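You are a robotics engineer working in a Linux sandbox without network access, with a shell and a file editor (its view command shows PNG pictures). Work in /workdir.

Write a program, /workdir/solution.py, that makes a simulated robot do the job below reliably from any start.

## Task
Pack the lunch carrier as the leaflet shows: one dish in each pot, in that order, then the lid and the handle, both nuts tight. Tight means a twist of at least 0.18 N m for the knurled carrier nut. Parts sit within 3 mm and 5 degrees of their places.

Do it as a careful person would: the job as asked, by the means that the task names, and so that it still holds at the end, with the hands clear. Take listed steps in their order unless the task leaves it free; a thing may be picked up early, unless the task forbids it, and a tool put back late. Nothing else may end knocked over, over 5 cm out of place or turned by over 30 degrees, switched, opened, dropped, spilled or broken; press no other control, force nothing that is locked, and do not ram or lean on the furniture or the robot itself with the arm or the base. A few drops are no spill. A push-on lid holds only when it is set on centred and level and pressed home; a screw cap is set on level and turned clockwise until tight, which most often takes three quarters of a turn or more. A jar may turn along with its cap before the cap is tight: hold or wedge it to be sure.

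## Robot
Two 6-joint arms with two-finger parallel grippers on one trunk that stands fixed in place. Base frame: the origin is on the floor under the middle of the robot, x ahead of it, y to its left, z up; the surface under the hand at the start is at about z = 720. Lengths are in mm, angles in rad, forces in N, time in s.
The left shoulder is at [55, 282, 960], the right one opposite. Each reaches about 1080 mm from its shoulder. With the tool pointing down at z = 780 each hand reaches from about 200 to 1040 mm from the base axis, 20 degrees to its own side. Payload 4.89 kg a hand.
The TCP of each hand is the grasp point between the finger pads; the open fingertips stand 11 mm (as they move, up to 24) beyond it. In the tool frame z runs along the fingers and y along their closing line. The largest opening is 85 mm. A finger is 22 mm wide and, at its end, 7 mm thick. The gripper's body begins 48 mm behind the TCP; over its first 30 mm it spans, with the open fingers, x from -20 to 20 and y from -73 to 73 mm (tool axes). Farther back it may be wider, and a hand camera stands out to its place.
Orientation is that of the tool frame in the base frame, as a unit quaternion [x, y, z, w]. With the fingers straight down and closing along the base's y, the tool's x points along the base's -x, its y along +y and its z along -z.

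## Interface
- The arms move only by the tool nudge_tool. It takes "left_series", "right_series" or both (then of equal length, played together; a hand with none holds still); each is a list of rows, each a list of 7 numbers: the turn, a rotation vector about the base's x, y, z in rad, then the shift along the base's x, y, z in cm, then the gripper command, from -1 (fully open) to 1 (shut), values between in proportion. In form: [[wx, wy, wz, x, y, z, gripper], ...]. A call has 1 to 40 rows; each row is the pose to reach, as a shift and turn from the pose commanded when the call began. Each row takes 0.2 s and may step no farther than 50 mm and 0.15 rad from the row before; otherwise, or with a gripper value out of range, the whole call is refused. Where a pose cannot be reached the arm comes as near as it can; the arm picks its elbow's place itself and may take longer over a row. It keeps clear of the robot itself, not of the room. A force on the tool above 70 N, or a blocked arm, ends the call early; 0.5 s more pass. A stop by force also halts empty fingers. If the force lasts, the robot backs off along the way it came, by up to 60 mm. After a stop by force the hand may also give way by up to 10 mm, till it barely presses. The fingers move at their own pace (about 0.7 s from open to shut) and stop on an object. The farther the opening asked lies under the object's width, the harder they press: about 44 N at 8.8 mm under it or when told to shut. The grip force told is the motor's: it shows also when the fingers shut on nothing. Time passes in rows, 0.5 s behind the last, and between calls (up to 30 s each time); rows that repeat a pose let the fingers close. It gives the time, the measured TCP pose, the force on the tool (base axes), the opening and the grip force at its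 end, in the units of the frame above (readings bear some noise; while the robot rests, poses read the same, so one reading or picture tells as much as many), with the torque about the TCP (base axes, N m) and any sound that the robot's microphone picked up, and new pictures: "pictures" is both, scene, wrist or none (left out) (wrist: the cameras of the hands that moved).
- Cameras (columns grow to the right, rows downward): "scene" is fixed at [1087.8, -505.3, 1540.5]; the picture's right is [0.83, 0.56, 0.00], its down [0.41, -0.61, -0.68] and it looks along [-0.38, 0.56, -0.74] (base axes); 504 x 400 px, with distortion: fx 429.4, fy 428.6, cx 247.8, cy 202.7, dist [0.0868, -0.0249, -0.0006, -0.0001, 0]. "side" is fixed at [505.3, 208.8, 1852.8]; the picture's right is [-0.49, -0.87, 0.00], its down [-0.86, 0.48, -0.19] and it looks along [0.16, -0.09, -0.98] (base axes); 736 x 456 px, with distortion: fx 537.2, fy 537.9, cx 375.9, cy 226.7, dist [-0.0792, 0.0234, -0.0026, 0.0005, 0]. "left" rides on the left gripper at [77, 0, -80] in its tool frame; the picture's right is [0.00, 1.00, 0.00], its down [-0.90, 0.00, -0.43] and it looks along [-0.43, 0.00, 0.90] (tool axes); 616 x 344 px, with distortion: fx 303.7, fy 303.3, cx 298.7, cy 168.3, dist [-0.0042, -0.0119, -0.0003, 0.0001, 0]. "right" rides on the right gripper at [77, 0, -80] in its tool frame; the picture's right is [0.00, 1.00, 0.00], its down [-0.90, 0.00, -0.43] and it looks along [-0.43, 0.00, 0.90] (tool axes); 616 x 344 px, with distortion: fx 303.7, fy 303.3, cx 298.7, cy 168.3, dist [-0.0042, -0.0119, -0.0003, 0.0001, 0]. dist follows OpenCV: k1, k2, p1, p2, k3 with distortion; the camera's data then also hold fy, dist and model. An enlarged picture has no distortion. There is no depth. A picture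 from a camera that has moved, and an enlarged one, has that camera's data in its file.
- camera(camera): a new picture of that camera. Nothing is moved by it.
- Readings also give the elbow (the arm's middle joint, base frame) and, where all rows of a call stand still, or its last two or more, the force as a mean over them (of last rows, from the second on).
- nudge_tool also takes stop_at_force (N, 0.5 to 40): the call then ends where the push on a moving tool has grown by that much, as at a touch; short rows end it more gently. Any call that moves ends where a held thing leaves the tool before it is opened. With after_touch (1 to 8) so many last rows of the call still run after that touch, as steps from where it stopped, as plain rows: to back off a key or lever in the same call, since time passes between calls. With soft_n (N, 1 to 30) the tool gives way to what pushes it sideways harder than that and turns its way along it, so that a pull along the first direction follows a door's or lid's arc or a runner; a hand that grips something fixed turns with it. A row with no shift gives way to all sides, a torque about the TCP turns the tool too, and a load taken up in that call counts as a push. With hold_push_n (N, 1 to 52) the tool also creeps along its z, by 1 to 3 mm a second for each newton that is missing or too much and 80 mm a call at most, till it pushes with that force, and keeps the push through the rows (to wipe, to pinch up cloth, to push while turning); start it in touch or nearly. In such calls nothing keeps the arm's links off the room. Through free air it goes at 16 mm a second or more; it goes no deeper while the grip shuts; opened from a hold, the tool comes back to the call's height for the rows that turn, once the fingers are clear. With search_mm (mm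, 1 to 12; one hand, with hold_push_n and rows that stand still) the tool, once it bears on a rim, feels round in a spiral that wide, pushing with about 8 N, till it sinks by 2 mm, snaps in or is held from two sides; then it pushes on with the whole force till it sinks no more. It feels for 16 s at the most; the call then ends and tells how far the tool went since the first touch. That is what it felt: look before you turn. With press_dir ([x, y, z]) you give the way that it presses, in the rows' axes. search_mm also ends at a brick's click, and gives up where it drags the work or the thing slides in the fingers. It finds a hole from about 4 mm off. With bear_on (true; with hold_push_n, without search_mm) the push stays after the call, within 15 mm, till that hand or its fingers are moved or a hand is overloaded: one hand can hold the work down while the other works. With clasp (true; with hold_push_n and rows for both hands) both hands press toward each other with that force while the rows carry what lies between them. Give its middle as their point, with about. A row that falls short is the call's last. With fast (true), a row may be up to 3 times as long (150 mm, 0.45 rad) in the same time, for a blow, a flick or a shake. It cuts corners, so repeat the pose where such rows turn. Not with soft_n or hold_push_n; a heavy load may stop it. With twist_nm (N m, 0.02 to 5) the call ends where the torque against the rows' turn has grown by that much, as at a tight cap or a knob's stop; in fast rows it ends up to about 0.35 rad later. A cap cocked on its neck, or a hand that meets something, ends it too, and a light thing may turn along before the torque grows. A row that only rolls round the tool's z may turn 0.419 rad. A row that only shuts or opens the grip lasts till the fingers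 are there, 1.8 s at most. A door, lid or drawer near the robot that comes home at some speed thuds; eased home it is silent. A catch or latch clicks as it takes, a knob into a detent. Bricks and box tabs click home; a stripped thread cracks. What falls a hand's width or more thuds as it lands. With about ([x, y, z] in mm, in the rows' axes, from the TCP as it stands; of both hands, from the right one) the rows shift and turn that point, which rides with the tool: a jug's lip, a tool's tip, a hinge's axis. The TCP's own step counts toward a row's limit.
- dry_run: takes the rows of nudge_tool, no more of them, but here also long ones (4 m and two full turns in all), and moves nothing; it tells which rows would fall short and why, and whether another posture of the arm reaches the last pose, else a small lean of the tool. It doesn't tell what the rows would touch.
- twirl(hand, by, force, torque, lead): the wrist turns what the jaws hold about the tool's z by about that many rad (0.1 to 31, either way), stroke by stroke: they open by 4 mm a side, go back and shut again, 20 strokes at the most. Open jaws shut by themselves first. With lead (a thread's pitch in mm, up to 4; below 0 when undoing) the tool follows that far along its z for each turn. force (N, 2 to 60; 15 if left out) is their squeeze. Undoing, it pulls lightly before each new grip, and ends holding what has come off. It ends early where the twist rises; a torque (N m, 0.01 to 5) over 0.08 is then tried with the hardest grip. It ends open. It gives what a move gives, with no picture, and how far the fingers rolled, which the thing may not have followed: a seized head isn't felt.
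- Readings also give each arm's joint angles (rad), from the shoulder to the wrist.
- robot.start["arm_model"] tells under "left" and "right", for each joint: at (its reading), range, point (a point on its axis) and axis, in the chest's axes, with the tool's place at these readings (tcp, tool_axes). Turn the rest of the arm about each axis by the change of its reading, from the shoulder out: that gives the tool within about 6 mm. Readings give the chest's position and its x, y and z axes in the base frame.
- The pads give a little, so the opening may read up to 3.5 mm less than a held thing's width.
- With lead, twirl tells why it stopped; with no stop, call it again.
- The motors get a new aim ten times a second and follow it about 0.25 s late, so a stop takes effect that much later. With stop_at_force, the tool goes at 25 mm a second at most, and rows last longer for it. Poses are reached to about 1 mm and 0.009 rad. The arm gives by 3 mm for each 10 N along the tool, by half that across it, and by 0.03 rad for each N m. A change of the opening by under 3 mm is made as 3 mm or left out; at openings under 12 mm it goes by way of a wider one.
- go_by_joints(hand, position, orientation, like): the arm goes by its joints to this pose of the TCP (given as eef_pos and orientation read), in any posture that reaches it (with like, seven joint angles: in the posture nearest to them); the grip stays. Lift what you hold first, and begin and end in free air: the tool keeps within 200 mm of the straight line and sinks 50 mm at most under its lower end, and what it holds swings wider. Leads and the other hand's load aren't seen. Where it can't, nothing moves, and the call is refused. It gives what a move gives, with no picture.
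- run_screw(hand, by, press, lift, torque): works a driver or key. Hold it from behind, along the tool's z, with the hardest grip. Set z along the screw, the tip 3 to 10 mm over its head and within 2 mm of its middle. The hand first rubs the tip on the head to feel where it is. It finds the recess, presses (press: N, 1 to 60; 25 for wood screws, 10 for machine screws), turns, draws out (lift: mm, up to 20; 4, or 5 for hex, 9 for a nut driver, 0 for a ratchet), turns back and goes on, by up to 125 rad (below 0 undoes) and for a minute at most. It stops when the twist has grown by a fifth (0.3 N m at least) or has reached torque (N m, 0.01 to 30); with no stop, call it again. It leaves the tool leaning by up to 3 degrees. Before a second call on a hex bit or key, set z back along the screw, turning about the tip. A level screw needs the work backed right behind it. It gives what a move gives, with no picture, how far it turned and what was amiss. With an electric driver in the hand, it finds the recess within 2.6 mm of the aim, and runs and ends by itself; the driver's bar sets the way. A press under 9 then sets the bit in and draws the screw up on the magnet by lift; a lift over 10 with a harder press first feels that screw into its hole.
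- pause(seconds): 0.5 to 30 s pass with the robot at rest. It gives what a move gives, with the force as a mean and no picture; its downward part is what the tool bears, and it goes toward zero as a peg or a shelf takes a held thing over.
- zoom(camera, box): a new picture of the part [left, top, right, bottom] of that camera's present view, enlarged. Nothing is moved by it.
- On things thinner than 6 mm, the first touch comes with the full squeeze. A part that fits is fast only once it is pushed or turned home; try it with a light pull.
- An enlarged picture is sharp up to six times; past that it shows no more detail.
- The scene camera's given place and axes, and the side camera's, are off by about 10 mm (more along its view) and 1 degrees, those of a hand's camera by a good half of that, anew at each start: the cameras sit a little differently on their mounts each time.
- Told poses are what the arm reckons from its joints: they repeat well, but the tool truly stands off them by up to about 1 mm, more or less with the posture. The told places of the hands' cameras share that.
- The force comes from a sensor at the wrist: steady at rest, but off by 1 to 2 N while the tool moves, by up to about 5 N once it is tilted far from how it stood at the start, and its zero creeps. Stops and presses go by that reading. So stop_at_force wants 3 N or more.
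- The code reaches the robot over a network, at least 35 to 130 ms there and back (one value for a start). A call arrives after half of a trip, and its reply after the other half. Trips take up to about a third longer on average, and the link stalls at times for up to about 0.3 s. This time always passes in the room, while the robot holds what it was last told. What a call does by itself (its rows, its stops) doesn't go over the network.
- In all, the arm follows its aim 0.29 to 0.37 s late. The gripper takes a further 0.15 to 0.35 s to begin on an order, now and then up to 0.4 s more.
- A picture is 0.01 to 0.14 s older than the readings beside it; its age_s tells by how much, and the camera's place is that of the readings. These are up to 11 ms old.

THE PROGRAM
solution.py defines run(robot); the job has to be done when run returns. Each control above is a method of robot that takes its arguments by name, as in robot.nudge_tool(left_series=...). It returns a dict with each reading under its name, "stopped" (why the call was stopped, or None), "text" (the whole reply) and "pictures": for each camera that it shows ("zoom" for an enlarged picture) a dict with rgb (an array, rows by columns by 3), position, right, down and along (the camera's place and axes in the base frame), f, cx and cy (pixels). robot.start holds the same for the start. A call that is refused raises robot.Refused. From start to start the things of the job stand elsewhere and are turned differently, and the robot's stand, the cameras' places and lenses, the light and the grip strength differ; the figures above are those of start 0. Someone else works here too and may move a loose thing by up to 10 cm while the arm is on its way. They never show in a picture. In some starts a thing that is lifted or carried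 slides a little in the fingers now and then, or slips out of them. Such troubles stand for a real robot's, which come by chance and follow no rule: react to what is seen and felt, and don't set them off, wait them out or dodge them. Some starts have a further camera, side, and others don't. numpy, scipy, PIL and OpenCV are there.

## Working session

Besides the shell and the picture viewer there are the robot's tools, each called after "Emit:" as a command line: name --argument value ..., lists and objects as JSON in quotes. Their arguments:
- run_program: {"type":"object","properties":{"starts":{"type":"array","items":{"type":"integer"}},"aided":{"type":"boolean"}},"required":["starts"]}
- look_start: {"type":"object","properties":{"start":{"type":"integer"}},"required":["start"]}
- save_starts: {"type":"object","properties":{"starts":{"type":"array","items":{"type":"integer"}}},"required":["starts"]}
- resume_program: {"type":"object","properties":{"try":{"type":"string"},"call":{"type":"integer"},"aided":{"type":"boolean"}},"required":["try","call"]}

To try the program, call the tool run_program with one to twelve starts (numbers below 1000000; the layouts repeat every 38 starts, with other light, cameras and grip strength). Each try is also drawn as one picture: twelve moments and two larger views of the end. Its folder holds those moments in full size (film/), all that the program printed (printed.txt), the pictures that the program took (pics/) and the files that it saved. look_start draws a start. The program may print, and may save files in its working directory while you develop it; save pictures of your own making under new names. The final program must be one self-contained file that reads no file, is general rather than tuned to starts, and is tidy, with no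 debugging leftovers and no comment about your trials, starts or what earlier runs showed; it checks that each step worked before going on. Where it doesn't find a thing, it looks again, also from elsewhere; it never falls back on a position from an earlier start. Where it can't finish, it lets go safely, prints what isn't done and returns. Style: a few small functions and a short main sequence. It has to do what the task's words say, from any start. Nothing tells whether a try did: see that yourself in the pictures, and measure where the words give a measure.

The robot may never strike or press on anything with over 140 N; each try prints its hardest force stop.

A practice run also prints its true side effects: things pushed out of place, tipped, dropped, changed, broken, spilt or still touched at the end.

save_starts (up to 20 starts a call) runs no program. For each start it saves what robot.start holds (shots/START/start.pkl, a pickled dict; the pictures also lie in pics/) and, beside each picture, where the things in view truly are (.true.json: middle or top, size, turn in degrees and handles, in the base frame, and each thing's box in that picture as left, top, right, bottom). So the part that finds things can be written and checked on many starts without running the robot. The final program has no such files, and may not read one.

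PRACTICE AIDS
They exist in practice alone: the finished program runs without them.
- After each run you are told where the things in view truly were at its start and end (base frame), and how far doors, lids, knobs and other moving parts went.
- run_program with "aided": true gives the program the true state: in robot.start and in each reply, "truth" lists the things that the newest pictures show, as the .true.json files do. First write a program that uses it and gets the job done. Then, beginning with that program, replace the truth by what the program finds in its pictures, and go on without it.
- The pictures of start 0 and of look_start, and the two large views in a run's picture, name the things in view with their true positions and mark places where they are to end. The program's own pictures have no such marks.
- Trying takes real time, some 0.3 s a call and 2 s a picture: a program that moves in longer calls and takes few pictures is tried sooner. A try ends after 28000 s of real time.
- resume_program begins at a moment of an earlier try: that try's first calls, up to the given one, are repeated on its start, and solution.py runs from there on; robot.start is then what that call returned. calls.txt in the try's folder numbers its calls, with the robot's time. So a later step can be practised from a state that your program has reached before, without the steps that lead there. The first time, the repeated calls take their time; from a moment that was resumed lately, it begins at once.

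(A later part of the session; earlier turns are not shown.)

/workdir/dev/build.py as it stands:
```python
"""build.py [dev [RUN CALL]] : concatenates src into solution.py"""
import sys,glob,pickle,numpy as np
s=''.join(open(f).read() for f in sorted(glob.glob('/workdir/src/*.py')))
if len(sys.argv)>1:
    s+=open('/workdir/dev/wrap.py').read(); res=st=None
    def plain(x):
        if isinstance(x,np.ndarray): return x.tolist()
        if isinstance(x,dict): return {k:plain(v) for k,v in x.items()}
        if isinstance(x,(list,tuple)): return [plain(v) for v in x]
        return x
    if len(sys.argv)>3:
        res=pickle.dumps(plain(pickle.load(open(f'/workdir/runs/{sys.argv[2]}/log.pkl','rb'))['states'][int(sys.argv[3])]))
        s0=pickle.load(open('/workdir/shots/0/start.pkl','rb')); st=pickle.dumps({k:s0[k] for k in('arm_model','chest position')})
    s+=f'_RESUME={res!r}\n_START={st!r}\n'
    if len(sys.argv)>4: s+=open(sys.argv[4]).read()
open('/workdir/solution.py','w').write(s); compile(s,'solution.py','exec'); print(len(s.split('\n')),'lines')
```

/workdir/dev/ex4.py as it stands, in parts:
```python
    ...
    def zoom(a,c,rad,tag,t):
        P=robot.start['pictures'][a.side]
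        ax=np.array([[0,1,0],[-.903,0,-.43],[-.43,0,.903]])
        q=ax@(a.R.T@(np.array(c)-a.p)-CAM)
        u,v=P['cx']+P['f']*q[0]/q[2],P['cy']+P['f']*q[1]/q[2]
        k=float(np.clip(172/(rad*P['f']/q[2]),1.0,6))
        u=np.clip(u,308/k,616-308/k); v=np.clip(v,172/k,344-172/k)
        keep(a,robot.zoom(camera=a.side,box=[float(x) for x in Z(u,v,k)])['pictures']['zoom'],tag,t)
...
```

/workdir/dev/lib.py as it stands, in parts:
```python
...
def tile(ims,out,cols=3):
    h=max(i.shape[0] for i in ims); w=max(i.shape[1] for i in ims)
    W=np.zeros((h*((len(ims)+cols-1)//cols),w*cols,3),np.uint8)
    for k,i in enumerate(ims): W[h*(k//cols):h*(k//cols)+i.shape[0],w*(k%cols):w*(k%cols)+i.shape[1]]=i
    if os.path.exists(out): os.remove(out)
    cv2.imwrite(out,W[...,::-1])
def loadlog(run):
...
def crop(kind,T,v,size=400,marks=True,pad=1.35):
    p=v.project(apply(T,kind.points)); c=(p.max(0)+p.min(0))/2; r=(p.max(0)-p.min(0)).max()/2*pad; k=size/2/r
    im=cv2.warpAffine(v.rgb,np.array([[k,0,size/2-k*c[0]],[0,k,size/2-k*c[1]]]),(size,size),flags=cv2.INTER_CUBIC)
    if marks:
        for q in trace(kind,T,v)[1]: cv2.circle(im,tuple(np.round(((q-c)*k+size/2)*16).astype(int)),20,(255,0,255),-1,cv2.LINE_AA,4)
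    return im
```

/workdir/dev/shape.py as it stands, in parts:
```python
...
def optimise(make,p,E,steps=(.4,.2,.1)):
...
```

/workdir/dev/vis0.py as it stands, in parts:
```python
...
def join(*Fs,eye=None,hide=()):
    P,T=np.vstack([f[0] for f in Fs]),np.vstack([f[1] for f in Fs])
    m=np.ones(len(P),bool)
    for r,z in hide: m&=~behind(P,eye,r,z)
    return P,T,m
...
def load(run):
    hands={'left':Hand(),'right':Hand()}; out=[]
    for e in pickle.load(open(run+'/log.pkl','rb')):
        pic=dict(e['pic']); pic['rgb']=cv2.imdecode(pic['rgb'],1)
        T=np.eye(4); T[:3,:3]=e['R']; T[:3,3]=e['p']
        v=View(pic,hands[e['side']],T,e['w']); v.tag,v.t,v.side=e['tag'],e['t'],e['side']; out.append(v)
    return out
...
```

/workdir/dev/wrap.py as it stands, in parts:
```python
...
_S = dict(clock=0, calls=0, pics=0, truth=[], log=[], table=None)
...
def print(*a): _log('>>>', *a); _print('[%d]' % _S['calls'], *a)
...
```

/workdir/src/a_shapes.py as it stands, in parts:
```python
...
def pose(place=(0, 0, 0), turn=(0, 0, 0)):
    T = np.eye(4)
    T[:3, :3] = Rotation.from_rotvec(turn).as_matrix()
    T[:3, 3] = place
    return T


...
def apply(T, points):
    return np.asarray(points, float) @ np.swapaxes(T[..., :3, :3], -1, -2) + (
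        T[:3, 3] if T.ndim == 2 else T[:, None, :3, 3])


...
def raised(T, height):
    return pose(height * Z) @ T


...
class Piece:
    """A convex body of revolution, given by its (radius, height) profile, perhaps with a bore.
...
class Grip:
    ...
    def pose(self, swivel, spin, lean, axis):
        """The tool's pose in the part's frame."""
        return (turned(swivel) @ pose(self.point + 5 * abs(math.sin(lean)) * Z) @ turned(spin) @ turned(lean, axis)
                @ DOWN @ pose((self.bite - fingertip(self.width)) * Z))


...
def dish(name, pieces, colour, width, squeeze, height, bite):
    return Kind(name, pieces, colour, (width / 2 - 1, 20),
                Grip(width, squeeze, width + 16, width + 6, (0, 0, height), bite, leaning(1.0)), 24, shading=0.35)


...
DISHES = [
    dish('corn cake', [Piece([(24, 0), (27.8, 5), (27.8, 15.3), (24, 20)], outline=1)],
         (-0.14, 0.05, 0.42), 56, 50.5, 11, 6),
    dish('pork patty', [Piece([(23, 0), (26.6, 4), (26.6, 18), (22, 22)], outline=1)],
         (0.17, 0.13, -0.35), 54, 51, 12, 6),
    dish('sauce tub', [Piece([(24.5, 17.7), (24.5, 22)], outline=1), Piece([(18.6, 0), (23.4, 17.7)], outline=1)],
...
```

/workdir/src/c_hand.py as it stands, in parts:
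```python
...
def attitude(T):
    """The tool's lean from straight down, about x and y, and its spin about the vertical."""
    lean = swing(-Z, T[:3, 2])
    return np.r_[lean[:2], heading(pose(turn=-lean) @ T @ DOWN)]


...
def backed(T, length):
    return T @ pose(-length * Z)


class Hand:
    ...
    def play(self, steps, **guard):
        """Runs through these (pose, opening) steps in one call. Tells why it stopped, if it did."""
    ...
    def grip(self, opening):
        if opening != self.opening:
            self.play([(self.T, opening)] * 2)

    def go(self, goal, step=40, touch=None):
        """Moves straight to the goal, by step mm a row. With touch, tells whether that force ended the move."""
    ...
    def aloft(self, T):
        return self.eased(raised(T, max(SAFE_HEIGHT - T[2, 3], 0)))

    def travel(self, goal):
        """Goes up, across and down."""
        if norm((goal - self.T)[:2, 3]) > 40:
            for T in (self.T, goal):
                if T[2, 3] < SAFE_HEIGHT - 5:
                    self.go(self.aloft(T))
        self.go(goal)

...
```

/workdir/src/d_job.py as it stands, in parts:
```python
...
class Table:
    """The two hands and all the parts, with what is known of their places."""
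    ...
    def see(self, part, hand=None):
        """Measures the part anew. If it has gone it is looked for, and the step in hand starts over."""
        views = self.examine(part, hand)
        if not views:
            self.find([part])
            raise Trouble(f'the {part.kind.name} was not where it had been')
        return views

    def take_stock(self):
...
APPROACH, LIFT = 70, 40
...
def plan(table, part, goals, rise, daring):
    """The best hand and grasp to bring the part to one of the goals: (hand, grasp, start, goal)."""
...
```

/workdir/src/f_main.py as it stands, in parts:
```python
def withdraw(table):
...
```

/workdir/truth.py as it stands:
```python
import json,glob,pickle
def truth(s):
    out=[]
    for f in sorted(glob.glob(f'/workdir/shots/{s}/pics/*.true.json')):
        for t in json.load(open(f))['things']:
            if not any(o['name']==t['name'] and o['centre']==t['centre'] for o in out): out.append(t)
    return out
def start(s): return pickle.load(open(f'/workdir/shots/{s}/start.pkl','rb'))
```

```bash
cd /workdir && for r in 012_start0 012_start2 012_start17 012_start35 015_start2 015_start17 015_start19 015_start35; do echo $r; f=runs/$r/log.txt; [ -f $f ] || f=runs/$r/printed.txt; grep -hE "(load \['(corn|pork|sauce|flan)|release (corn|pork|sauce|flan))" $f | sed -E "s/frame d.*//" | cut -c1-150; done; sed -n '/PACK corn/,$p' runs/015_start19/log.txt | head -40 | cut -c1-220
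```

```text
012_start0
[ 157   233 p59]    load ['corn cake 0.80', 'frame 0.95'] w 50.7 d [ 1.56  0.06 -3.01] [-0. -0. -0.] 
[ 161   241 p59]    release corn cake [ 0.57  0.32 12.51] gf 0.8
[ 232   352 p79]    load ['pork patty 0.91', 'frame 0.92'] w 51.7 d [ 1.48 -0.39 -1.29] [-0. -0. -0.] 
[ 236   359 p79]    release pork patty [ 0.1   0.25 45.7 ] gf 2.9
[ 305   463 p99]    load ['sauce tub 0.54', 'frame 0.90'] w 48.3 d [0.3  0.15 0.01] [-0. -0.  0.] 
[ 309   471 p99]    release sauce tub [-0.12  0.4  80.81] gf 3.1
[ 387   587 p120]    load ['flan 0.57', 'frame 0.92'] w 50.0 d [ 1.09  1.97 -1.46] [-0.  0. -0.] 
[ 391   594 p120]    release flan [  0.34   0.7  114.4 ] gf 1.0
012_start2
012_start17
[ 313   477 p107]    load ['corn cake 0.71', 'frame 0.88'] w 49.6 d [-5.71 -0.39 -3.15] [ 0. -0.  0.] 
[ 317   484 p107]    release corn cake [ 0.71  0.44 12.44] gf 2.6
[ 429   653 p135]    load ['pork patty 0.95', 'frame 0.89'] w 50.8 d [ 3.95  0.89 -2.56] [-0. -0.  0.] 
[ 433   660 p135]    release pork patty [-0.42  0.18 45.23] gf 3.8
[ 631   963 p179]    load ['sauce tub 0.90', 'frame 0.92'] w 47.9 d [ 0.98  0.06 -0.88] [ 0.  0. -0.] 
[ 635   970 p179]    release sauce tub [ 0.09  0.41 80.24] gf 1.4
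012_start35
015_start2
[ 252   368 p100]    release corn cake [ 686.37 -325.4   732.88] gf 3.4
[ 282   412 p109]    release corn cake [ 685.41 -324.18  733.06] gf 3.5
[ 314   461 p119]    load ['corn cake 0.69', 'frame 0.91'] w 50.4 d [-0.81  2.28 -0.32] [ 0. -0. -0.] 
[ 318   468 p119]    release corn cake [ 0.03  0.3  12.55] gf 2.3
[ 389   577 p139]    load ['pork patty 0.92', 'frame 0.89'] w 51.2 d [ 4.06  1.37 -2.71] [0. 0. 0.] 
[ 393   584 p139]    release pork patty [ 0.48  0.44 46.34] gf 2.5
[ 464   690 p159]    load ['sauce tub 0.92', 'frame 0.90'] w 48.0 d [ 2.52  0.56 -1.65] [ 0.  0. -0.] 
[ 468   697 p159]    release sauce tub [ 0.11 -0.22 79.79] gf 2.0
[ 561   835 p188]    load ['flan 0.66', 'frame 0.94'] w 49.6 d [ 3.6  -0.05 -3.36] [-0. -0.  0.] 
[ 565   842 p188]    release flan [  0.24  -0.14 113.93] gf 1.2
015_start17
[ 163   244 p60]    load ['corn cake 0.75', 'frame 0.91'] w 50.3 d [ 1.63  0.51 -1.93] [-0. -0.  0.] 
[ 167   252 p60]    release corn cake [ 0.31 -0.07 12.19] gf 2.3
[ 237   353 p80]    load ['pork patty 0.94', 'frame 0.85'] w 51.2 d [ 2.37  0.62 -1.99] [-0. -0. -0.] 
[ 241   360 p80]    release pork patty [ 0.32 -0.08 46.18] gf 3.9
[ 312   466 p100]    load ['sauce tub 0.97', 'frame 0.84'] w 47.9 d [ 1.06 -0.92 -0.94] [-0.  0.  0.] 
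[ 316   473 p100]    release sauce tub [-0.05  0.21 80.11] gf 2.9
[ 386   579 p120]    load ['flan 0.59', 'frame 0.87'] w 49.1 d [ 0.67  1.15 -0.99] [-0. -0. -0.] 
[ 390   586 p120]    release flan [ -0.29   0.16 114.03] gf 1.4
015_start19
[ 154   247 p56]    release corn cake [920.3  159.99 727.96] gf 0.5
[ 212   336 p76]    release corn cake [920.93 159.32 727.5 ] gf 0.0
[ 270   427 p96]    release corn cake [921.02 159.66 727.1 ] gf 0.1
[ 328   517 p116]    release corn cake [921.2  159.11 726.97] gf 0.2
[ 386   607 p136]    release corn cake [920.24 159.68 727.11] gf 0.1
015_start35
[ 158   234 p59]    load ['corn cake 0.78', 'frame 0.96'] w 50.8 d [ 1.86  0.21 -2.84] [ 0. -0. -0.] 
[ 162   242 p59]    release corn cake [-0.08  0.54 12.51] gf 1.2
[ 233   348 p79]    load ['pork patty 0.91', 'frame 0.96'] w 51.5 d [ 3.33 -1.59 -2.31] [0. 0. 0.] 
[ 237   355 p79]    release pork patty [-0.14  0.26 46.05] gf 2.7
[ 308   460 p99]    load ['sauce tub 0.85', 'frame 0.93'] w 48.0 d [ 1.23 -0.15 -0.27] [ 0.  0. -0.] 
[ 312   467 p99]    release sauce tub [-0.4  -0.37 80.42] gf 1.6
[ 390   582 p120]    load ['flan 0.58', 'frame 0.94'] w 49.5 d [ 2.96 -1.01 -1.48] [-0. -0. -0.] 
[ 394   589 p120]    release flan [  0.9   -0.05 114.77] gf 0.9
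[ 137   213 p53] PACK corn cake
[ 137   213 p53] PLAN corn cake 1 None 1.0s
[ 137   213 p53] PLAN corn cake 1 ('left', array([-0.32, -0.32, -0.79]), array([ 0.  , -0.45,  0.  ])) 0.9s
[ 141   220 p55]  see corn cake left match 0.94 [ 734.4 -319.8  729.5] yaw -46.4 tilt 0.0 ERR [ 0.4  0.2 -1.5] yaw 0.0 tilt -4.0 0.0s
[ 145   226 p56]    take corn cake 0.68 [ 734.3 -319.8  729.5] yaw -48.1 tilt 0.0 ERR [ 0.3  0.2 -1.5] yaw 0.0 tilt -4.0
[ 148   232 p56]    stop left stopped in row 2 (left hand): the held thing left the tool;  [729.7, -315.0, 755.0] [0.4, -1.4, 1.3] 50.1 []
[ 154   247 p56]    release corn cake [920.3  159.99 727.96] gf 0.5
[ 162   258 p58]  see pot left match 0.97 [903.  -16.5 735. ] yaw 91.1 tilt 0.0 ERR [-0.   0.5 -1. ] yaw 0.1 tilt 0.0 0.1s
[ 162   258 p58]    measure frame 0.95 [902.3 -16.3 729.7] yaw -88.7 tilt 0.0 ERR [-0.7 -0.3 -0.5] yaw 0.3 tilt 0.0
[ 162   258 p58]    measure frame 0.95 [902.3 -16.3 729.7] yaw -88.7 tilt 0.0 ERR [-0.7 -0.3 -0.6] yaw 0.3 tilt 0.0
[ 166   262 p60]  see corn cake left match 0.08 [906.8 170.  755.1] yaw -44.3 tilt 14.2 ERR [172.3 487.1  24.8] yaw 0.0 tilt 14.2 0.6s
[ 170   267 p62]  see corn cake left match 0.07 [916.4 175.7 725.2] yaw -89.7 tilt 12.0 ERR [181.4 494.1  -5. ] yaw 0.0 tilt 12.0 0.6s
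[ 185   287 p69]  see corn cake right match 0.71 [ 732.6 -319.1  727.2] yaw -2.0 tilt 8.9 ERR [ 0.5  1.2 -2.9] yaw 0.0 tilt 8.9 0.6s
[ 185   287 p69] >>> Trying again: the corn cake was not where it had been.
[ 189   292 p71]  see pot right match 0.97 [902.2 -15.9 735.6] yaw 91.1 tilt 0.0 ERR [-0.8  1.1 -0.4] yaw 0.1 tilt 0.0 0.1s
[ 189   292 p71]    measure frame 0.96 [901.7 -15.5 730.3] yaw -88.8 tilt 0.0 ERR [-1.3  0.5  0. ] yaw 0.2 tilt 0.0
[ 189   292 p71]    measure frame 0.96 [901.7 -15.5 730.3] yaw -88.8 tilt 0.0 ERR [-1.3  0.5  0. ] yaw 0.2 tilt 0.0
[ 193   297 p73]  see corn cake right match 0.73 [ 732.5 -318.9  727.4] yaw 132.6 tilt 8.6 ERR [ 0.3  1.4 -2.7] yaw 0.0 tilt 8.6 0.6s
[ 193   297 p73] PLAN corn cake 1 None 1.0s
[ 193   297 p73] PLAN corn cake 1 ('left', array([-0.44, -0.24, -0.75]), array([ 0.  , -0.45,  0.  ])) 0.9s
[ 198   309 p75]  see corn cake left match 0.75 [ 734.5 -320.1  725.8] yaw -45.7 tilt 8.0 ERR [ 1.8  0.3 -4.3] yaw 0.0 tilt 8.0 0.6s
[ 202   315 p76]    take corn cake 0.63 [ 734.  -319.8  726.3] yaw -46.5 tilt 0.0 ERR [ 1.  -0.8 -3.7] yaw 0.0 tilt 0.0
[ 206   323 p76]    stop left stopped in row 4 (left hand): the held thing left the tool;  [729.6, -315.4, 791.8] [0.8, -0.7, 0.5] 49.2 []
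[ 212   336 p76]    release corn cake [920.93 159.32 727.5 ] gf 0.0
[ 220   348 p78]  see pot left match 0.95 [903.2 -16.4 734.8] yaw 91.1 tilt 0.0 ERR [ 0.2  0.6 -1.2] yaw 0.1 tilt 0.0 0.1s
[ 220   348 p78]    measure frame 0.94 [902.5 -16.2 729.7] yaw -88.6 tilt 0.0 ERR [-0.5 -0.2 -0.6] yaw 0.4 tilt 0.0
[ 220   348 p78]    measure frame 0.95 [902.5 -16.2 729.7] yaw -88.6 tilt 0.0 ERR [-0.5 -0.2 -0.6] yaw 0.4 tilt 0.0
[ 224   352 p80]  see corn cake left match 0.08 [901.5 169.1 752.5] yaw -0.6 tilt 0.0 ERR [168.5 488.1  22.5] yaw 0.0 tilt 0.0 0.6s
[ 228   357 p82]  see corn cake left match 0.08 [921.8 172.4 701.6] yaw 2.2 tilt 0.0 ERR [188.8 491.4 -28.4] yaw 0.0 tilt 0.0 0.6s
[ 243   376 p89]  see corn cake right match 0.75 [ 732.9 -318.8  726.7] yaw 137.4 tilt 8.3 ERR [ 0.7  1.4 -3.4] yaw 0.0 tilt 8.3 0.5s
[ 243   376 p89] >>> Trying again: the corn cake was not where it had been.
[ 247   382 p91]  see pot right match 0.97 [902.1 -16.  735.7] yaw 91.0 tilt 0.0 ERR [-0.9  1.  -0.3] yaw 0.0 tilt 0.0 0.1s
[ 247   382 p91]    measure frame 0.95 [901.6 -15.6 730.4] yaw -88.8 tilt 0.0 ERR [-1.4  0.4  0.2] yaw 0.2 tilt 0.0
[ 247   382 p91]    measure frame 0.94 [901.6 -15.6 730.4] yaw -88.8 tilt 0.0 ERR [-1.4  0.4  0.1] yaw 0.2 tilt 0.0
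[ 251   387 p93]  see corn cake right match 0.74 [ 732.3 -318.7  727.3] yaw 3.5 tilt 8.8 ERR [ 0.2  1.5 -2.9] yaw 0.0 tilt 8.8 0.6s
[ 251   387 p93] PLAN corn cake 1 None 1.1s
[ 251   387 p93] PLAN corn cake 1 ('left', array([-0.34, -0.31, -0.49]), array([-0.32, -0.32, -0.79])) 0.9s
[ 256   399 p95]  see corn cake left match 0.78 [ 733.2 -319.7  726.9] yaw -133.7 tilt 0.0 ERR [ 0.2 -0.7 -3.1] yaw 0.0 tilt 0.0 0.6s
[ 260   405 p96]    take corn cake 0.64 [ 733.2 -319.9  726.7] yaw -21.5 tilt 0.0 ERR [ 0.2 -0.9 -3.3] yaw 0.0 tilt 0.0
[ 264   413 p96]    stop left stopped in row 3 (left hand): the held thing left the tool;  [728.1, -318.3, 789.2] [1.1, 0.3, 0.3] 50.1 []
```

```bash
cd /workdir && ls runs/015_start19 runs/015_start19/film | head -40; grep -n "" runs/015_start19/calls.txt | sed -n '140,160p' | cut -c1-250
```

```text
runs/015_start19:
calls.txt
film
film.png
log.pkl
log.txt
pics
printed.txt
solution.py

runs/015_start19/film:
00_0s.png
01_25s.png
02_62s.png
03_89s.png
04_114s.png
05_143s.png
06_204s.png
07_258s.png
08_323s.png
09_401s.png
10_557s.png
11_618s.png
140:140 219.6 s nudge_tool
141:141 219.8 s zoom
142:142 221.4 s nudge_tool
143:143 223.6 s nudge_tool
144:144 225.6 s nudge_tool
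145:145 225.8 s zoom
146:146 227.0 s nudge_tool
147:147 230.2 s nudge_tool
148:148 232.4 s nudge_tool
149:149 234.0 s nudge_tool
150:150 236.0 s nudge_tool
151:151 239.6 s nudge_tool
152:152 241.6 s nudge_tool
153:153 244.2 s nudge_tool
154:154 246.7 s nudge_tool
155:155 248.3 s nudge_tool
156:156 249.9 s nudge_tool
157:157 251.9 s nudge_tool
158:158 253.7 s nudge_tool
159:159 255.5 s nudge_tool
160:160 255.6 s zoom
```

```bash
cd /workdir && cat runs/015_start19/printed.txt | tail -20 | cut -c1-300; cat > dev/t11.py <<'EOF'
from lib import *
ims=[]
for r,n in (('015_start19',145),('015_start19',202),('015_start19',376),('015_start2',150),('015_start2',276),('015_start2',306)):
    e=[e for e in loadlog(r) if e['tag']=='take' and e['n']==n][0]
    t=e['t']; T=pose(np.array(t['centre'])-e['K'].middle); print(t)
    for v in e['get'](): ims.append(crop(e['K'],T,v,320,pad=1.3))
tile(ims,'/tmp/a.png',6)
EOF
cd dev && python t11.py
```

```text
[185] Trying again: the corn cake was not where it had been.
[243] Trying again: the corn cake was not where it had been.
[301] Trying again: the corn cake was not where it had been.
[359] Trying again: the corn cake was not where it had been.
[390] The job is not done: the corn cake could not be put in its place.
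[391] END 618 s
{'name': 'thick corn cake', 'centre': [734.0, -320.0, 741.0], 'size': [56.0, 56.0, 20.0], 'yaw': -69.0, 'tilt': 4, 'foot_top_z': [729.0, 754.0]}
{'name': 'thick corn cake', 'centre': [733.0, -319.0, 740.0], 'size': [56.0, 56.0, 20.0], 'yaw': -68.0, 'tilt': 0, 'foot_top_z': [730.0, 750.0]}
{'name': 'thick corn cake', 'centre': [732.0, -322.0, 740.0], 'size': [56.0, 56.0, 20.0], 'yaw': -65.0, 'tilt': 0, 'foot_top_z': [730.0, 750.0]}
{'name': 'thick corn cake', 'centre': [686.0, -326.0, 742.0], 'size': [56.0, 56.0, 20.0], 'yaw': 7.0, 'tilt': 5, 'foot_top_z': [729.0, 755.0]}
{'name': 'thick corn cake', 'centre': [686.0, -325.0, 742.0], 'size': [56.0, 56.0, 20.0], 'yaw': 8.0, 'tilt': 5, 'foot_top_z': [729.0, 755.0]}
{'name': 'thick corn cake', 'centre': [685.0, -324.0, 742.0], 'size': [56.0, 56.0, 20.0], 'yaw': 7.0, 'tilt': 5, 'foot_top_z': [729.0, 755.0]}
```

View /tmp/a.png

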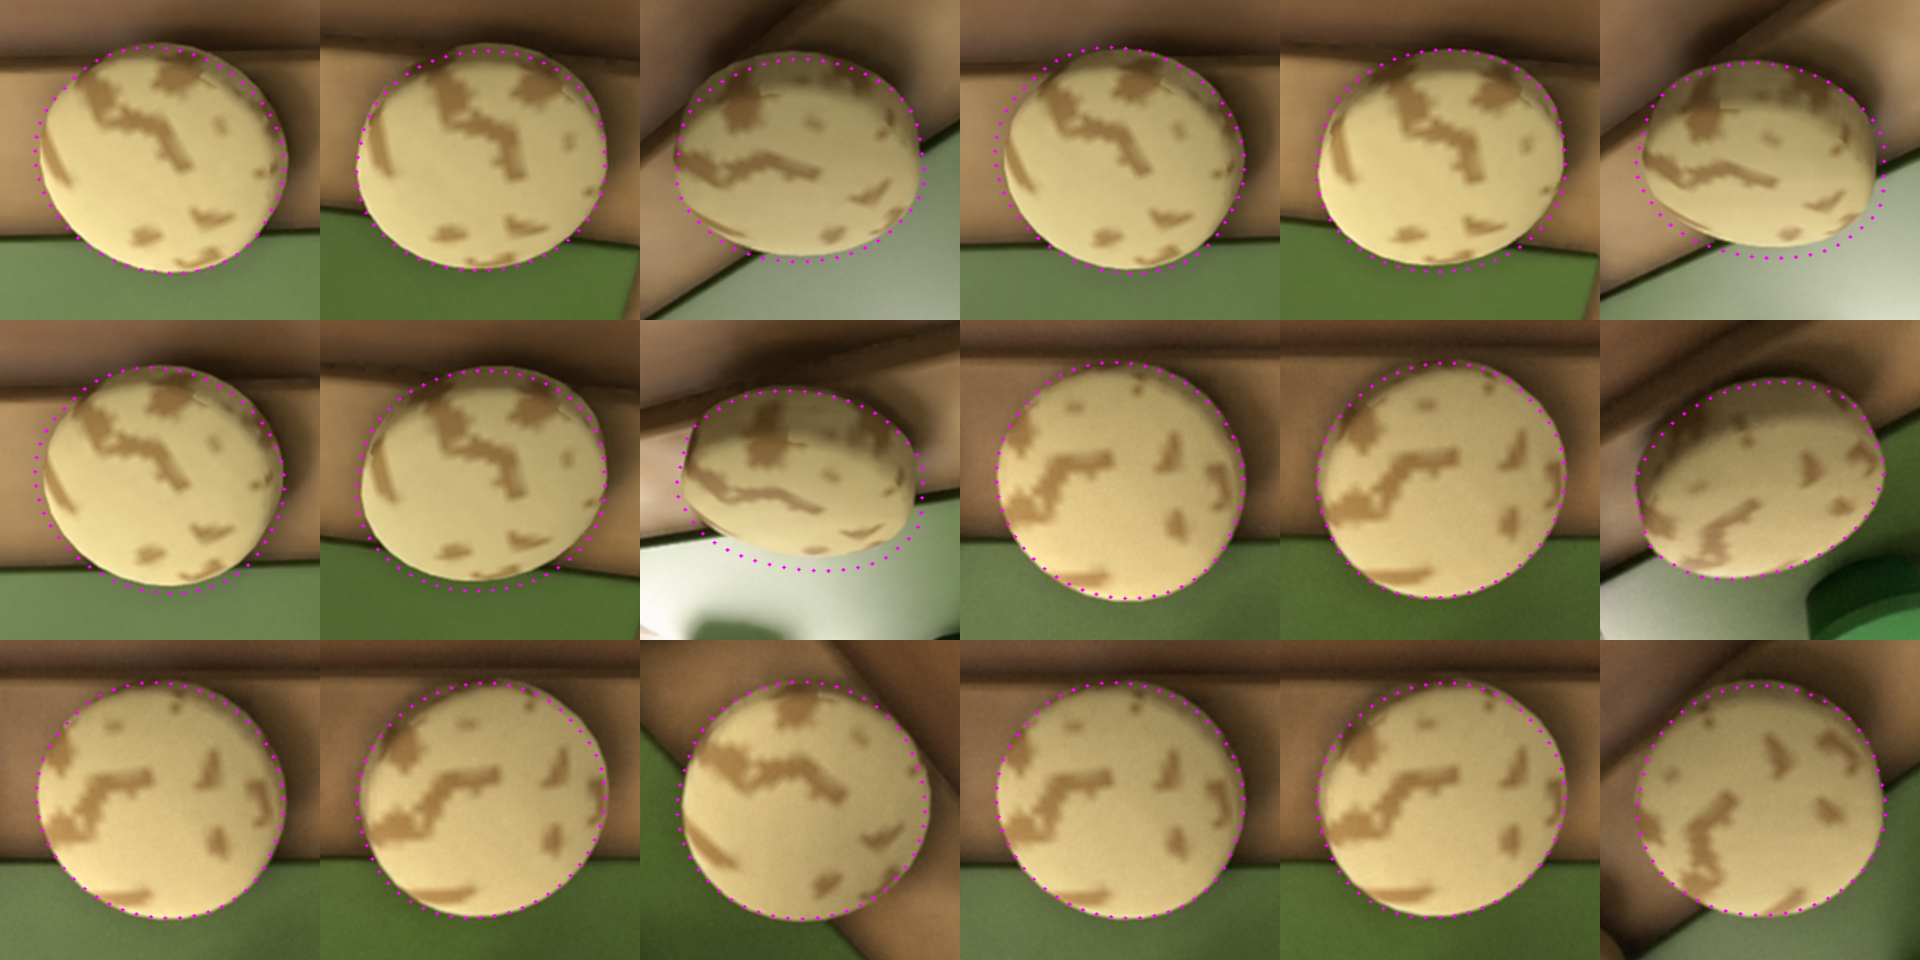

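```bash
cd /workdir && cat dev/x1.py; python -c "
import pickle
for r in ['015_start35','015_start2','015_start17','015_start19']: print(r,list(pickle.load(open(f'runs/{r}/log.pkl','rb'))['states']))"; grep -n "PACK" runs/015_start35/log.txt; python -c "
from truth import truth
for t in truth(35): print(t['name'],t['centre'],t['tilt'])"
```

```text
def _tr():
    return [(t['name'].split()[-1], t['centre'], t['yaw'], t['tilt']) for t in _S['truth'] if t['name'].split()[-1] in ('nut', 'handle', 'frame')]
def _run(robot):
    table = Table(robot); table.take_stock(); table.see(table.frame)
    def centre(t):
        a = t.nut.T; t.centre(); _log('centre', t.hand.side, t.nut.T[:3, 3], 'd', (t.nut.T - a)[:3, 3], 'z %.1f' % t.nut.local[2, 3], _tr()); t.take_hold(NUT.grip.squeeze)
    def curve(t, limit, step=0.05, sign=1, reps=6):
        for rep in range(reps):
            t.hand.grip(NUT.grip.loose); t.hand.go(t.at(sign * STROKE)); z0 = t.twist_at(sign * STROKE); t.hand.grip(0); z1 = t.twist_at(sign * STROKE); out = []
            for a in np.arange(step, 1.01, step):
                out.append(round(t.twist_at(sign * (STROKE - a)) - z0, 2))
                if abs(out[-1]) > limit: break
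            later = [round(t.twist_at(sign * (STROKE - a)) - z0, 2) for _ in range(2)]
            _log('curve', t.hand.side, 'zero %.2f %.2f' % (z0, z1), *out, 'later', *later, 'F', _S['last'][t.hand.side + '_wrist_force'], 'w', t.hand.width)
            centre(t)
            if abs(out[-1]) > limit or sign < 0: return
    ts = [Turner(table, h, n) for h, n in zip(table.hands, sorted(table.nuts, key=lambda n: -n.T[1, 3]))]
    for t in ts: _log('arrive', attitude(t.at(0))); t.arrive(); _log(t.nut.local[:3, 3], _tr())
    run = list(ts)
    for k in range(50):
        for t in list(run):
            st = t.stroke()
            if st: run.remove(t); _log('snug', t.hand.side, k)
            if st or k % 8 == 7: centre(t)
        if not run: break
    _S['states'] = {_S['calls']: _state(table)}; _log('STATE')
    for limit in (0.15, 0.3, 0.3):
        for t in ts: curve(t, limit)
    _S['states'][_S['calls']] = _state(table); _log('STATE')
    curve(ts[0], 2, 0.03, -1)
    curve(ts[1], 1.5, 0.04, reps=3)
015_start35 [98, 137, 174, 212, 249, 287, 324, 369, 406, 444, 481]
015_start2 [99, 137, 330, 368, 405, 443, 480, 517, 577, 614, 650, 717, 1004]
015_start17 [99, 143, 179, 216, 253, 291, 328, 365, 402, 440, 477]
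015_start19 [98, 137]
18:[  98   139 p43] PACK pot
29:[ 137   202 p53] PACK corn cake
42:[ 174   256 p63] PACK pot
55:[ 212   315 p73] PACK pork patty
68:[ 249   369 p83] PACK pot
81:[ 287   427 p93] PACK sauce tub
94:[ 324   480 p103] PACK pot
109:[ 369   548 p114] PACK flan
122:[ 406   602 p124] PACK lid
135:[ 444   653 p134] PACK handle
148:[ 481   706 p144] PACK nut
lunch carrier frame [840.0, 45.0, 816.0] 0
carrier pot [913.0, 266.0, 749.0] 0
thick corn cake [884.0, -236.0, 744.0] 0
carrier pot [715.0, 218.0, 749.0] 0
pork patty [848.0, -372.0, 745.0] 0
carrier pot [901.0, 463.0, 749.0] 0
green sauce tub [657.0, -270.0, 741.0] 0
carrier pot [662.0, 474.0, 749.0] 0
little caramel flan [762.0, -407.0, 737.0] 23
carrier lid [718.0, -133.0, 744.0] 0
carrier handle [685.0, 29.0, 760.0] 0
knurled carrier nut [951.0, -141.0, 733.0] 90
knurled carrier nut [872.0, -119.0, 738.0] 0
green serving mat [794.0, -301.0, 732.0] 0
lunch board [790.0, 44.0, 725.0] 0
```

```bash
cd /workdir && cat > dev/x2.py <<'EOF'

def _run(robot):
    table = Table(robot); table.take_stock()
    for part, low in zip(table.dishes, (44, 45, 43, 43)):
        kind = part.kind
        hand, grasp, start, end = plan(table, part, [part.T], 40, 0)
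        part.T = start; views = table.see(part, hand); hand.grip(kind.grip.wide)
        hand.travel(backed(part.T @ grasp, APPROACH)); hand.go(backed(part.T @ grasp, 32)); hand.go(part.T @ grasp, step=3, touch=4)
        w0 = kind.grip.width
        for seq in ([w0 + 3, w0, w0 - 3, w0 - 6], [w0 + 6, w0 + 1.5, w0 - 1.5, w0 - 4.5, w0 - 7.5], [w0 + 6, w0, w0 - 3, w0 - 6, w0 - 9], [w0 + 6, w0, w0 - 3, w0 - 6, w0 - 9, w0 - 6, w0 - 3, w0]):
            out = []
            for w in seq:
                if w < low: continue
                hand.grip(w); a = _S['last'][hand.side + '_grip_force']; hand.play([(hand.T, w)] * 8)
                out.append('%.1f>%.1f: %.1f %.1f' % (w, hand.width, a, _S['last'][hand.side + '_grip_force']))
            print(kind.name, ' | '.join(out))
        hand.grip(kind.grip.wide); hand.go(backed(hand.T, 60)); hand.go(hand.aloft(hand.T)); hand.grip(85); table.see(part, hand)
    withdraw(table)
EOF
python dev/build.py dev 015_start35 98 dev/x2.py
```

```text
1282 lines
```

Emit:
resume_program --try "015_start35" --call 99 --aided true

```text
start 35: the program ran to its end; ended at 555 s after 240 calls; force stops 0; side effects: carrier patty broken; picture: runs/016_start35/film.png
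truly, at the start (base frame, mm): lunch carrier frame middle [840.0, 45.0, 816.0], turned -89.0 degrees; carrier pot middle [913.0, 266.0, 749.0], turned -114.0 degrees; thick corn cake middle [884.0, -236.0, 744.0], turned 168.0 degrees; carrier pot middle [715.0, 218.0, 749.0], turned -89.0 degrees; pork patty middle [848.0, -372.0, 745.0], turned -143.0 degrees; carrier pot middle [901.0, 463.0, 749.0], turned 142.0 degrees; green sauce tub middle [657.0, -270.0, 741.0], turned -113.0 degrees; carrier pot middle [662.0, 474.0, 749.0], turned 118.0 degrees; little caramel flan middle [762.0, -407.0, 737.0], turned -24.0 degrees; carrier lid middle [718.0, -133.0, 744.0], turned -95.0 degrees; carrier handle middle [685.0, 29.0, 760.0], turned 44.0 degrees; knurled carrier nut middle [951.0, -141.0, 733.0], turned -87.0 degrees; knurled carrier nut middle [872.0, -119.0, 738.0], turned 10.0 degrees; green serving mat middle [794.0, -301.0, 732.0], turned -89.0 degrees; lunch board middle [790.0, 44.0, 725.0], turned -89.0 degrees
truly, at the end (base frame, mm): lunch carrier frame middle [840.0, 45.0, 816.0], turned -89.0 degrees; carrier pot middle [913.0, 266.0, 749.0], turned -114.0 degrees; thick corn cake middle [885.0, -234.0, 744.0], turned 170.0 degrees; carrier pot middle [715.0, 218.0, 749.0], turned -89.0 degrees; pork patty middle [848.0, -370.0, 745.0], turned -143.0 degrees; carrier pot middle [901.0, 463.0, 749.0], turned 142.0 degrees; green sauce tub middle [657.0, -270.0, 741.0], turned -112.0 degrees; carrier pot middle [662.0, 474.0, 749.0], turned 118.0 degrees; little caramel flan middle [761.0, -410.0, 736.0], turned -28.0 degrees; carrier lid middle [718.0, -133.0, 744.0], turned -95.0 degrees; carrier handle middle [685.0, 29.0, 760.0],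 turned 44.0 degrees; knurled carrier nut middle [951.0, -141.0, 733.0], turned -87.0 degrees; knurled carrier nut middle [872.0, -119.0, 738.0], turned 10.0 degrees
[17] corn cake 59.0>59.2: 0.0 0.0 | 56.0>55.2: 0.2 0.3 | 53.0>52.8: 1.2 1.1 | 50.0>49.5: 2.8 2.4
[27] corn cake 62.0>61.2: 0.0 0.0 | 57.5>57.2: 0.1 0.0 | 54.5>54.8: 1.5 0.8 | 51.5>51.2: 1.7 1.3 | 48.5>48.5: 4.2 3.4
[37] corn cake 62.0>62.0: 0.0 0.1 | 56.0>56.0: 0.1 0.1 | 53.0>51.2: 2.0 1.6 | 50.0>50.5: 10.8 1.9 | 47.0>46.8: 3.3 3.3
[53] corn cake 62.0>61.2: 0.1 0.0 | 56.0>55.2: 0.2 0.0 | 53.0>52.8: 0.9 1.2 | 50.0>49.2: 1.7 1.7 | 47.0>47.2: 3.7 3.3 | 50.0>50.5: 1.0 1.0 | 53.0>53.5: 0.5 0.2 | 56.0>56.5: 0.0 0.1
[78] pork patty 57.0>56.5: 0.0 0.1 | 54.0>53.5: 0.9 0.6 | 51.0>51.2: 3.7 3.9 | 48.0>49.5: 8.2 8.2
[88] pork patty 60.0>60.0: 0.0 0.1 | 55.5>54.8: 0.1 0.1 | 52.5>52.5: 1.4 0.8 | 49.5>50.5: 5.7 5.7 | 46.5>48.5: 6.8 7.1
[98] pork patty 60.0>59.5: 0.1 0.1 | 54.0>53.5: 0.1 0.1 | 51.0>50.8: 1.0 1.3 | 48.0>48.8: 5.1 5.7 | 45.0>47.2: 7.4 8.1
[114] pork patty 60.0>59.2: 0.0 0.1 | 54.0>53.2: 0.0 0.0 | 51.0>50.8: 0.5 0.9 | 48.0>48.0: 1.2 0.4 | 45.0>46.0: 4.5 4.2 | 48.0>48.5: 0.1 0.0 | 51.0>51.2: 0.1 0.1 | 54.0>54.5: 0.0 0.0
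[139] sauce tub 52.0>51.2: 0.0 0.0 | 49.0>48.5: 0.5 0.4 | 46.0>47.5: 5.6 6.1 | 43.0>46.8: 17.1 17.5
[147] sauce tub 55.0>54.5: 0.0 0.0 | 50.5>50.5: 0.0 0.0 | 47.5>48.0: 0.4 2.4 | 44.5>47.2: 12.7 12.6
[155] sauce tub 55.0>55.2: 0.1 0.0 | 49.0>49.2: 0.1 0.1 | 46.0>47.5: 7.6 7.9 | 43.0>46.8: 14.9 15.5
[168] sauce tub 55.0>54.8: 0.2 0.1 | 49.0>48.8: 0.0 0.1 | 46.0>47.5: 6.7 6.8 | 43.0>46.8: 14.5 14.3 | 43.0>46.8: 14.3 14.7 | 46.0>48.0: 5.6 5.6 | 49.0>48.0: 5.1 4.7
[193] flan 57.0>57.2: 0.1 0.1 | 54.0>54.5: 0.2 0.7 | 51.0>50.5: 2.4 0.8 | 48.0>48.0: 2.0 1.8
[203] flan 60.0>59.5: 0.0 0.1 | 55.5>55.5: 0.6 0.9 | 52.5>52.8: 0.1 0.3 | 49.5>48.8: 2.1 1.7 | 46.5>46.8: 2.6 3.2
[213] flan 60.0>60.0: 0.0 0.0 | 54.0>54.0: 0.3 0.8 | 51.0>50.0: 3.2 1.3 | 48.0>48.0: 2.4 2.0 | 45.0>46.0: 3.4 3.1
[229] flan 60.0>59.2: 0.1 0.0 | 54.0>53.5: 0.7 0.9 | 51.0>51.2: 1.4 1.2 | 48.0>48.0: 2.5 2.1 | 45.0>46.0: 3.6 3.9 | 48.0>48.5: 3.0 1.9 | 51.0>50.5: 10.5 0.1 | 54.0>53.5: 0.1 0.1
[238] END 555 s
```

```bash
cd /workdir
cat > dev/x2.py <<'EOF'

def _run(robot):
    table = Table(robot); table.take_stock()
    part = table.dishes[0]; kind = part.kind
    hand, grasp, start, end = plan(table, part, [pose((920.3, 160, 730))], 40, 0)
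    print(hand.side, attitude(start @ grasp))
    part.T = start; views = table.see(part, hand); hand.grip(kind.grip.wide)
    hand.travel(backed(part.T @ grasp, APPROACH)); hand.go(backed(part.T @ grasp, 32)); hand.go(part.T @ grasp, step=3, touch=4)
    def pic(n): cv2.imwrite('g%d.png' % n, cv2.resize(hand.robot.zoom(camera=hand.side, box=[150, 120, 450, 344])['pictures']['zoom']['rgb'][..., ::-1], None, fx=1, fy=1))
    for k, seq in enumerate(([72, 59, 56, 53, 50], [72, 59, 56, 53, 50], [72, 50.5], [72, 59, 56, 53, 50], [72, 50.5], [72, 59, 56, 53, 50])):
        out = []
        for w in seq:
            hand.grip(w); a = _S['last'][hand.side + '_grip_force']; hand.play([(hand.T, w)] * 8)
            out.append('%.1f>%.1f: %.1f %.1f' % (w, hand.width, a, _S['last'][hand.side + '_grip_force']))
            if w == 72 or w == seq[-1]: pic(2 * k + (w != 72))
        print(kind.name, ' | '.join(out), _S['last'][hand.side + '_wrist_force'])
    hand.go(raised(hand.T, 10), step=2); pic(12); print(_S['last'][hand.side + '_grip_force'], hand.width)
    hand.go(raised(hand.T, 20), step=15); pic(13); print(_S['last'][hand.side + '_grip_force'], hand.width)
    hand.go(raised(hand.T, -30), step=5)
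    hand.grip(kind.grip.wide); hand.go(backed(hand.T, 60)); hand.go(hand.aloft(hand.T)); hand.grip(85); table.see(part, hand)
EOF
python dev/build.py dev 015_start19 137 dev/x2.py
```

```text
1284 lines
```

Emit:
resume_program --try "015_start19" --call 138 --aided true

```text
start 19: the program crashed; ended at 251 s after 22 calls; force stops 0; side effects: carrier cake is still touched; picture: runs/017_start19/film.png
truly, at the start (base frame, mm): lunch carrier frame middle [903.0, -16.0, 816.0], turned -89.0 degrees; carrier pot middle [921.0, 159.0, 749.0], turned -89.0 degrees; thick corn cake middle [734.0, -320.0, 741.0], turned -69.0 degrees; carrier pot middle [777.0, 156.0, 749.0], turned -89.0 degrees; pork patty middle [731.0, -438.0, 741.0], turned 35.0 degrees; carrier pot middle [967.0, 384.0, 749.0], turned 47.0 degrees; green sauce tub middle [869.0, -325.0, 745.0], turned -172.0 degrees; carrier pot middle [765.0, 373.0, 749.0], turned -92.0 degrees; little caramel flan middle [875.0, -444.0, 744.0], turned -46.0 degrees; carrier lid middle [784.0, -184.0, 744.0], turned -89.0 degrees; carrier handle middle [768.0, -19.0, 760.0], turned -89.0 degrees; knurled carrier nut middle [935.0, -140.0, 738.0], turned 81.0 degrees; knurled carrier nut middle [931.0, -189.0, 738.0], turned 54.0 degrees; green serving mat middle [860.0, -362.0, 732.0], turned -89.0 degrees; lunch board middle [853.0, -17.0, 725.0], turned -89.0 degrees
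truly, at the end (base frame, mm): lunch carrier frame middle [903.0, -16.0, 816.0], turned -89.0 degrees; carrier pot middle [903.0, -17.0, 755.0], turned -89.0 degrees; thick corn cake middle [734.0, -318.0, 740.0], turned -67.0 degrees; carrier pot middle [777.0, 156.0, 749.0], turned -89.0 degrees; pork patty middle [731.0, -438.0, 741.0], turned 35.0 degrees; carrier pot middle [967.0, 384.0, 749.0], turned 47.0 degrees; green sauce tub middle [870.0, -325.0, 745.0], turned -172.0 degrees; carrier pot middle [765.0, 373.0, 749.0], turned -92.0 degrees; little caramel flan middle [876.0, -444.0, 744.0], turned -46.0 degrees; carrier lid middle [784.0, -184.0, 744.0], turned -89.0 degrees; carrier handle middle [768.0, -19.0, 760.0], turned -89.0 degrees; knurled carrier nut middle [935.0, -140.0, 738.0], turned 81.0 degrees; knurled carrier nut middle [931.0, -189.0, 738.0], turned 54.0 degrees; green serving mat middle [861.0, -362.0, 732.0], turned -89.0 degrees; lunch board middle [853.0, -17.0, 725.0], turned -89.0 degrees
[0] left [-0.32 -0.32 -0.79]
[20] END 251 s
Traceback (most recent call last):
  File "solution.py", line 1259, in run
    try: _run(_Spy(robot))
         ~~~~^^^^^^^^^^^^^
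  File "solution.py", line 1279, in _run
    print(kind.name, ' | '.join(out), _S['last'][hand.side + '_wrist_force'])
                                      ~~~~~~~~~~^^^^^^^^^^^^^^^^^^^^^^^^^^^^
KeyError: 'left_wrist_force'
```

```bash
cd /workdir && sed -i "s/, _S\['last'\]\[hand.side + '_wrist_force'\])/)/; s/pic(12); print(_S\['last'\]\[hand.side + '_grip_force'\], hand.width)/print(_S['last'][hand.side + '_grip_force'], hand.width); pic(12)/; s/pic(13); print(_S\['last'\]\[hand.side + '_grip_force'\], hand.width)/print(_S['last'][hand.side + '_grip_force'], hand.width); pic(13)/" dev/x2.py && python dev/build.py dev 015_start19 137 dev/x2.py
```

```text
1284 lines
```

Emit:
resume_program --try "015_start19" --call 138 --aided true

```text
start 19: the program ran to its end; ended at 348 s after 83 calls; force stops 0; side effects: none; picture: runs/018_start19/film.png
truly, at the start (base frame, mm): lunch carrier frame middle [903.0, -16.0, 816.0], turned -89.0 degrees; carrier pot middle [921.0, 159.0, 749.0], turned -89.0 degrees; thick corn cake middle [734.0, -320.0, 741.0], turned -69.0 degrees; carrier pot middle [777.0, 156.0, 749.0], turned -89.0 degrees; pork patty middle [731.0, -438.0, 741.0], turned 35.0 degrees; carrier pot middle [967.0, 384.0, 749.0], turned 47.0 degrees; green sauce tub middle [869.0, -325.0, 745.0], turned -172.0 degrees; carrier pot middle [765.0, 373.0, 749.0], turned -92.0 degrees; little caramel flan middle [875.0, -444.0, 744.0], turned -46.0 degrees; carrier lid middle [784.0, -184.0, 744.0], turned -89.0 degrees; carrier handle middle [768.0, -19.0, 760.0], turned -89.0 degrees; knurled carrier nut middle [935.0, -140.0, 738.0], turned 81.0 degrees; knurled carrier nut middle [931.0, -189.0, 738.0], turned 54.0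 degrees; green serving mat middle [860.0, -362.0, 732.0], turned -89.0 degrees; lunch board middle [853.0, -17.0, 725.0], turned -89.0 degrees
truly, at the end (base frame, mm): lunch carrier frame middle [903.0, -16.0, 816.0], turned -89.0 degrees; carrier pot middle [903.0, -17.0, 755.0], turned -89.0 degrees; thick corn cake middle [734.0, -319.0, 740.0], turned -67.0 degrees; carrier pot middle [777.0, 156.0, 749.0], turned -89.0 degrees; pork patty middle [731.0, -438.0, 741.0], turned 35.0 degrees; carrier pot middle [967.0, 384.0, 749.0], turned 47.0 degrees; green sauce tub middle [870.0, -325.0, 745.0], turned -172.0 degrees; carrier pot middle [765.0, 373.0, 749.0], turned -92.0 degrees; little caramel flan middle [876.0, -444.0, 744.0], turned -46.0 degrees; carrier lid middle [784.0, -184.0, 744.0], turned -89.0 degrees; carrier handle middle [768.0, -19.0, 760.0], turned -89.0 degrees; knurled carrier nut middle [935.0, -140.0, 738.0], turned 81.0 degrees; knurled carrier nut middle [931.0, -189.0, 738.0], turned 54.0 degrees; lunch board middle [853.0, -17.0, 725.0], turned -89.0 degrees; green serving mat middle [861.0, -362.0, 732.0], turned -89.0 degrees
[0] left [-0.32 -0.32 -0.79]
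[20] corn cake 72.0>72.0: 0.1 0.0 | 59.0>59.1: 0.2 0.0 | 56.0>56.1: 0.3 0.3 | 53.0>51.6: 1.3 1.2 | 50.0>49.2: 2.0 1.8
[32] corn cake 72.0>72.0: 0.0 0.1 | 59.0>58.8: 0.0 0.0 | 56.0>56.1: 0.1 0.0 | 53.0>51.3: 1.1 1.3 | 50.0>48.9: 1.8 2.0
[38] corn cake 72.0>71.7: 0.0 0.0 | 50.5>50.7: 1.3 0.9
[50] corn cake 72.0>71.7: 0.1 0.0 | 59.0>58.8: 0.1 0.1 | 56.0>56.1: 0.1 0.1 | 53.0>52.8: 0.3 0.1 | 50.0>48.3: 1.7 2.0
[56] corn cake 72.0>71.1: 0.1 0.0 | 50.5>49.5: 1.2 1.0
[68] corn cake 72.0>71.1: 0.1 0.0 | 59.0>58.5: 0.1 0.1 | 56.0>55.2: 0.0 0.1 | 53.0>52.8: 0.6 0.5 | 50.0>48.0: 2.3 2.0
[69] 1.5 48.0
[71] 2.0 48.0
[81] END 348 s
```

```bash
cd /workdir
cat > dev/shape2.py <<'EOF'
from shape import *
import shape
w=sys.argv[1]; K=DISHES[0] if w=='corn' else DISHES[1]; H=20 if w=='corn' else 22
E=[]
for r in runs+['016_start35']:
    es=[e for e in loadlog(r) if e['kind']==K.name and e['tag'] in('take','pick','rec') and e['t'] and e['t']['tilt']<7 and e['score']>.5 and norm(apply(e['T'],K.middle)-e['t']['centre'])<7 and e['t']['centre'][2]<748]
    es.sort(key=lambda e:(e['n']>(160 if w=='corn' else 235),-len(e['views']))); E+=es[:2]
for e in E:
    e['v']=e['get'](); e['T']=pose(np.array(e['t']['centre'])-K.middle); print(e['run'],e['n'],len(e['v']),e['t']['tilt'])
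def make(p): return dataclasses.replace(K,pieces=[Piece([(p[0],0),(p[1],.15*H),(p[2],.35*H),(p[3],.65*H),(p[4],.85*H),(p[5],H)],outline=1)])
optimise(make,[24,26.3,27.8,27.8,26.4,24] if w=='corn' else [23,26,26.6,26.6,26.2,22],E,(1.,.4,.2))
EOF
cd dev && (timeout 560 python shape2.py corn > /tmp/corn.txt 2>&1 &  timeout 560 python shape2.py patty > /tmp/patty.txt 2>&1; wait); cat /tmp/corn.txt /tmp/patty.txt
```

```text
012_start0 149 3 0
012_start0 89 2 0
015_start2 150 3 5
015_start2 90 2 6
015_start19 145 3 4
015_start19 90 2 4
015_start35 150 3 0
015_start35 90 2 0
016_start35 4 2 0
016_start35 61 2 0
[24.  26.3 27.8 27.8 26.4 24. ] 0.4870620225563429
[27.  26.3 27.8 27.8 25.4 21. ] 0.6709720450367727
[27.4 26.3 28.2 27.8 25.  19.4] 0.702027059931084
[27.2 26.3 28.2 27.8 24.8 19.2] 0.7112566129561261
err [[ 0.96  1.29 -0.1  -0.03 -0.23 -1.    1.5   1.68  1.04  1.51]
 [ 1.38  1.5   0.39  0.49  0.16  1.36  0.64  0.57  0.69  0.01]
 [ 1.12  1.31  2.64  2.89  1.16  2.12  0.86  0.98  1.29  0.22]]
012_start0 224 3 0
012_start0 85 2 0
012_start17 86 2 0
012_start17 421 3 0
015_start2 86 2 0
015_start2 381 3 0
015_start17 229 3 0
015_start17 86 2 0
015_start19 86 2 0
015_start35 225 3 0
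015_start35 86 2 0
016_start35 65 2 0
[23.  26.  26.6 26.6 26.2 22. ] 0.6425497949000656
[23.  25.  26.6 26.6 26.2 22. ] 0.7059245358166488
[23.8 25.4 27.  27.  26.2 22. ] 0.7809287607615608
[23.8 25.  27.  27.  26.2 22. ] 0.7834748460193294
err [[ 0.6   0.69  0.52  0.56 -0.73 -0.75  0.68  0.57 -0.38  1.55  1.17  0.95]
 [ 0.83  1.   -0.74 -0.77  0.2   0.24 -0.87 -0.96  1.22  0.17  0.35  0.  ]
 [-3.24 -3.2  -2.51 -2.28 -1.55 -1.64 -3.86 -3.79 -3.51 -3.54 -3.5  -2.96]]
```

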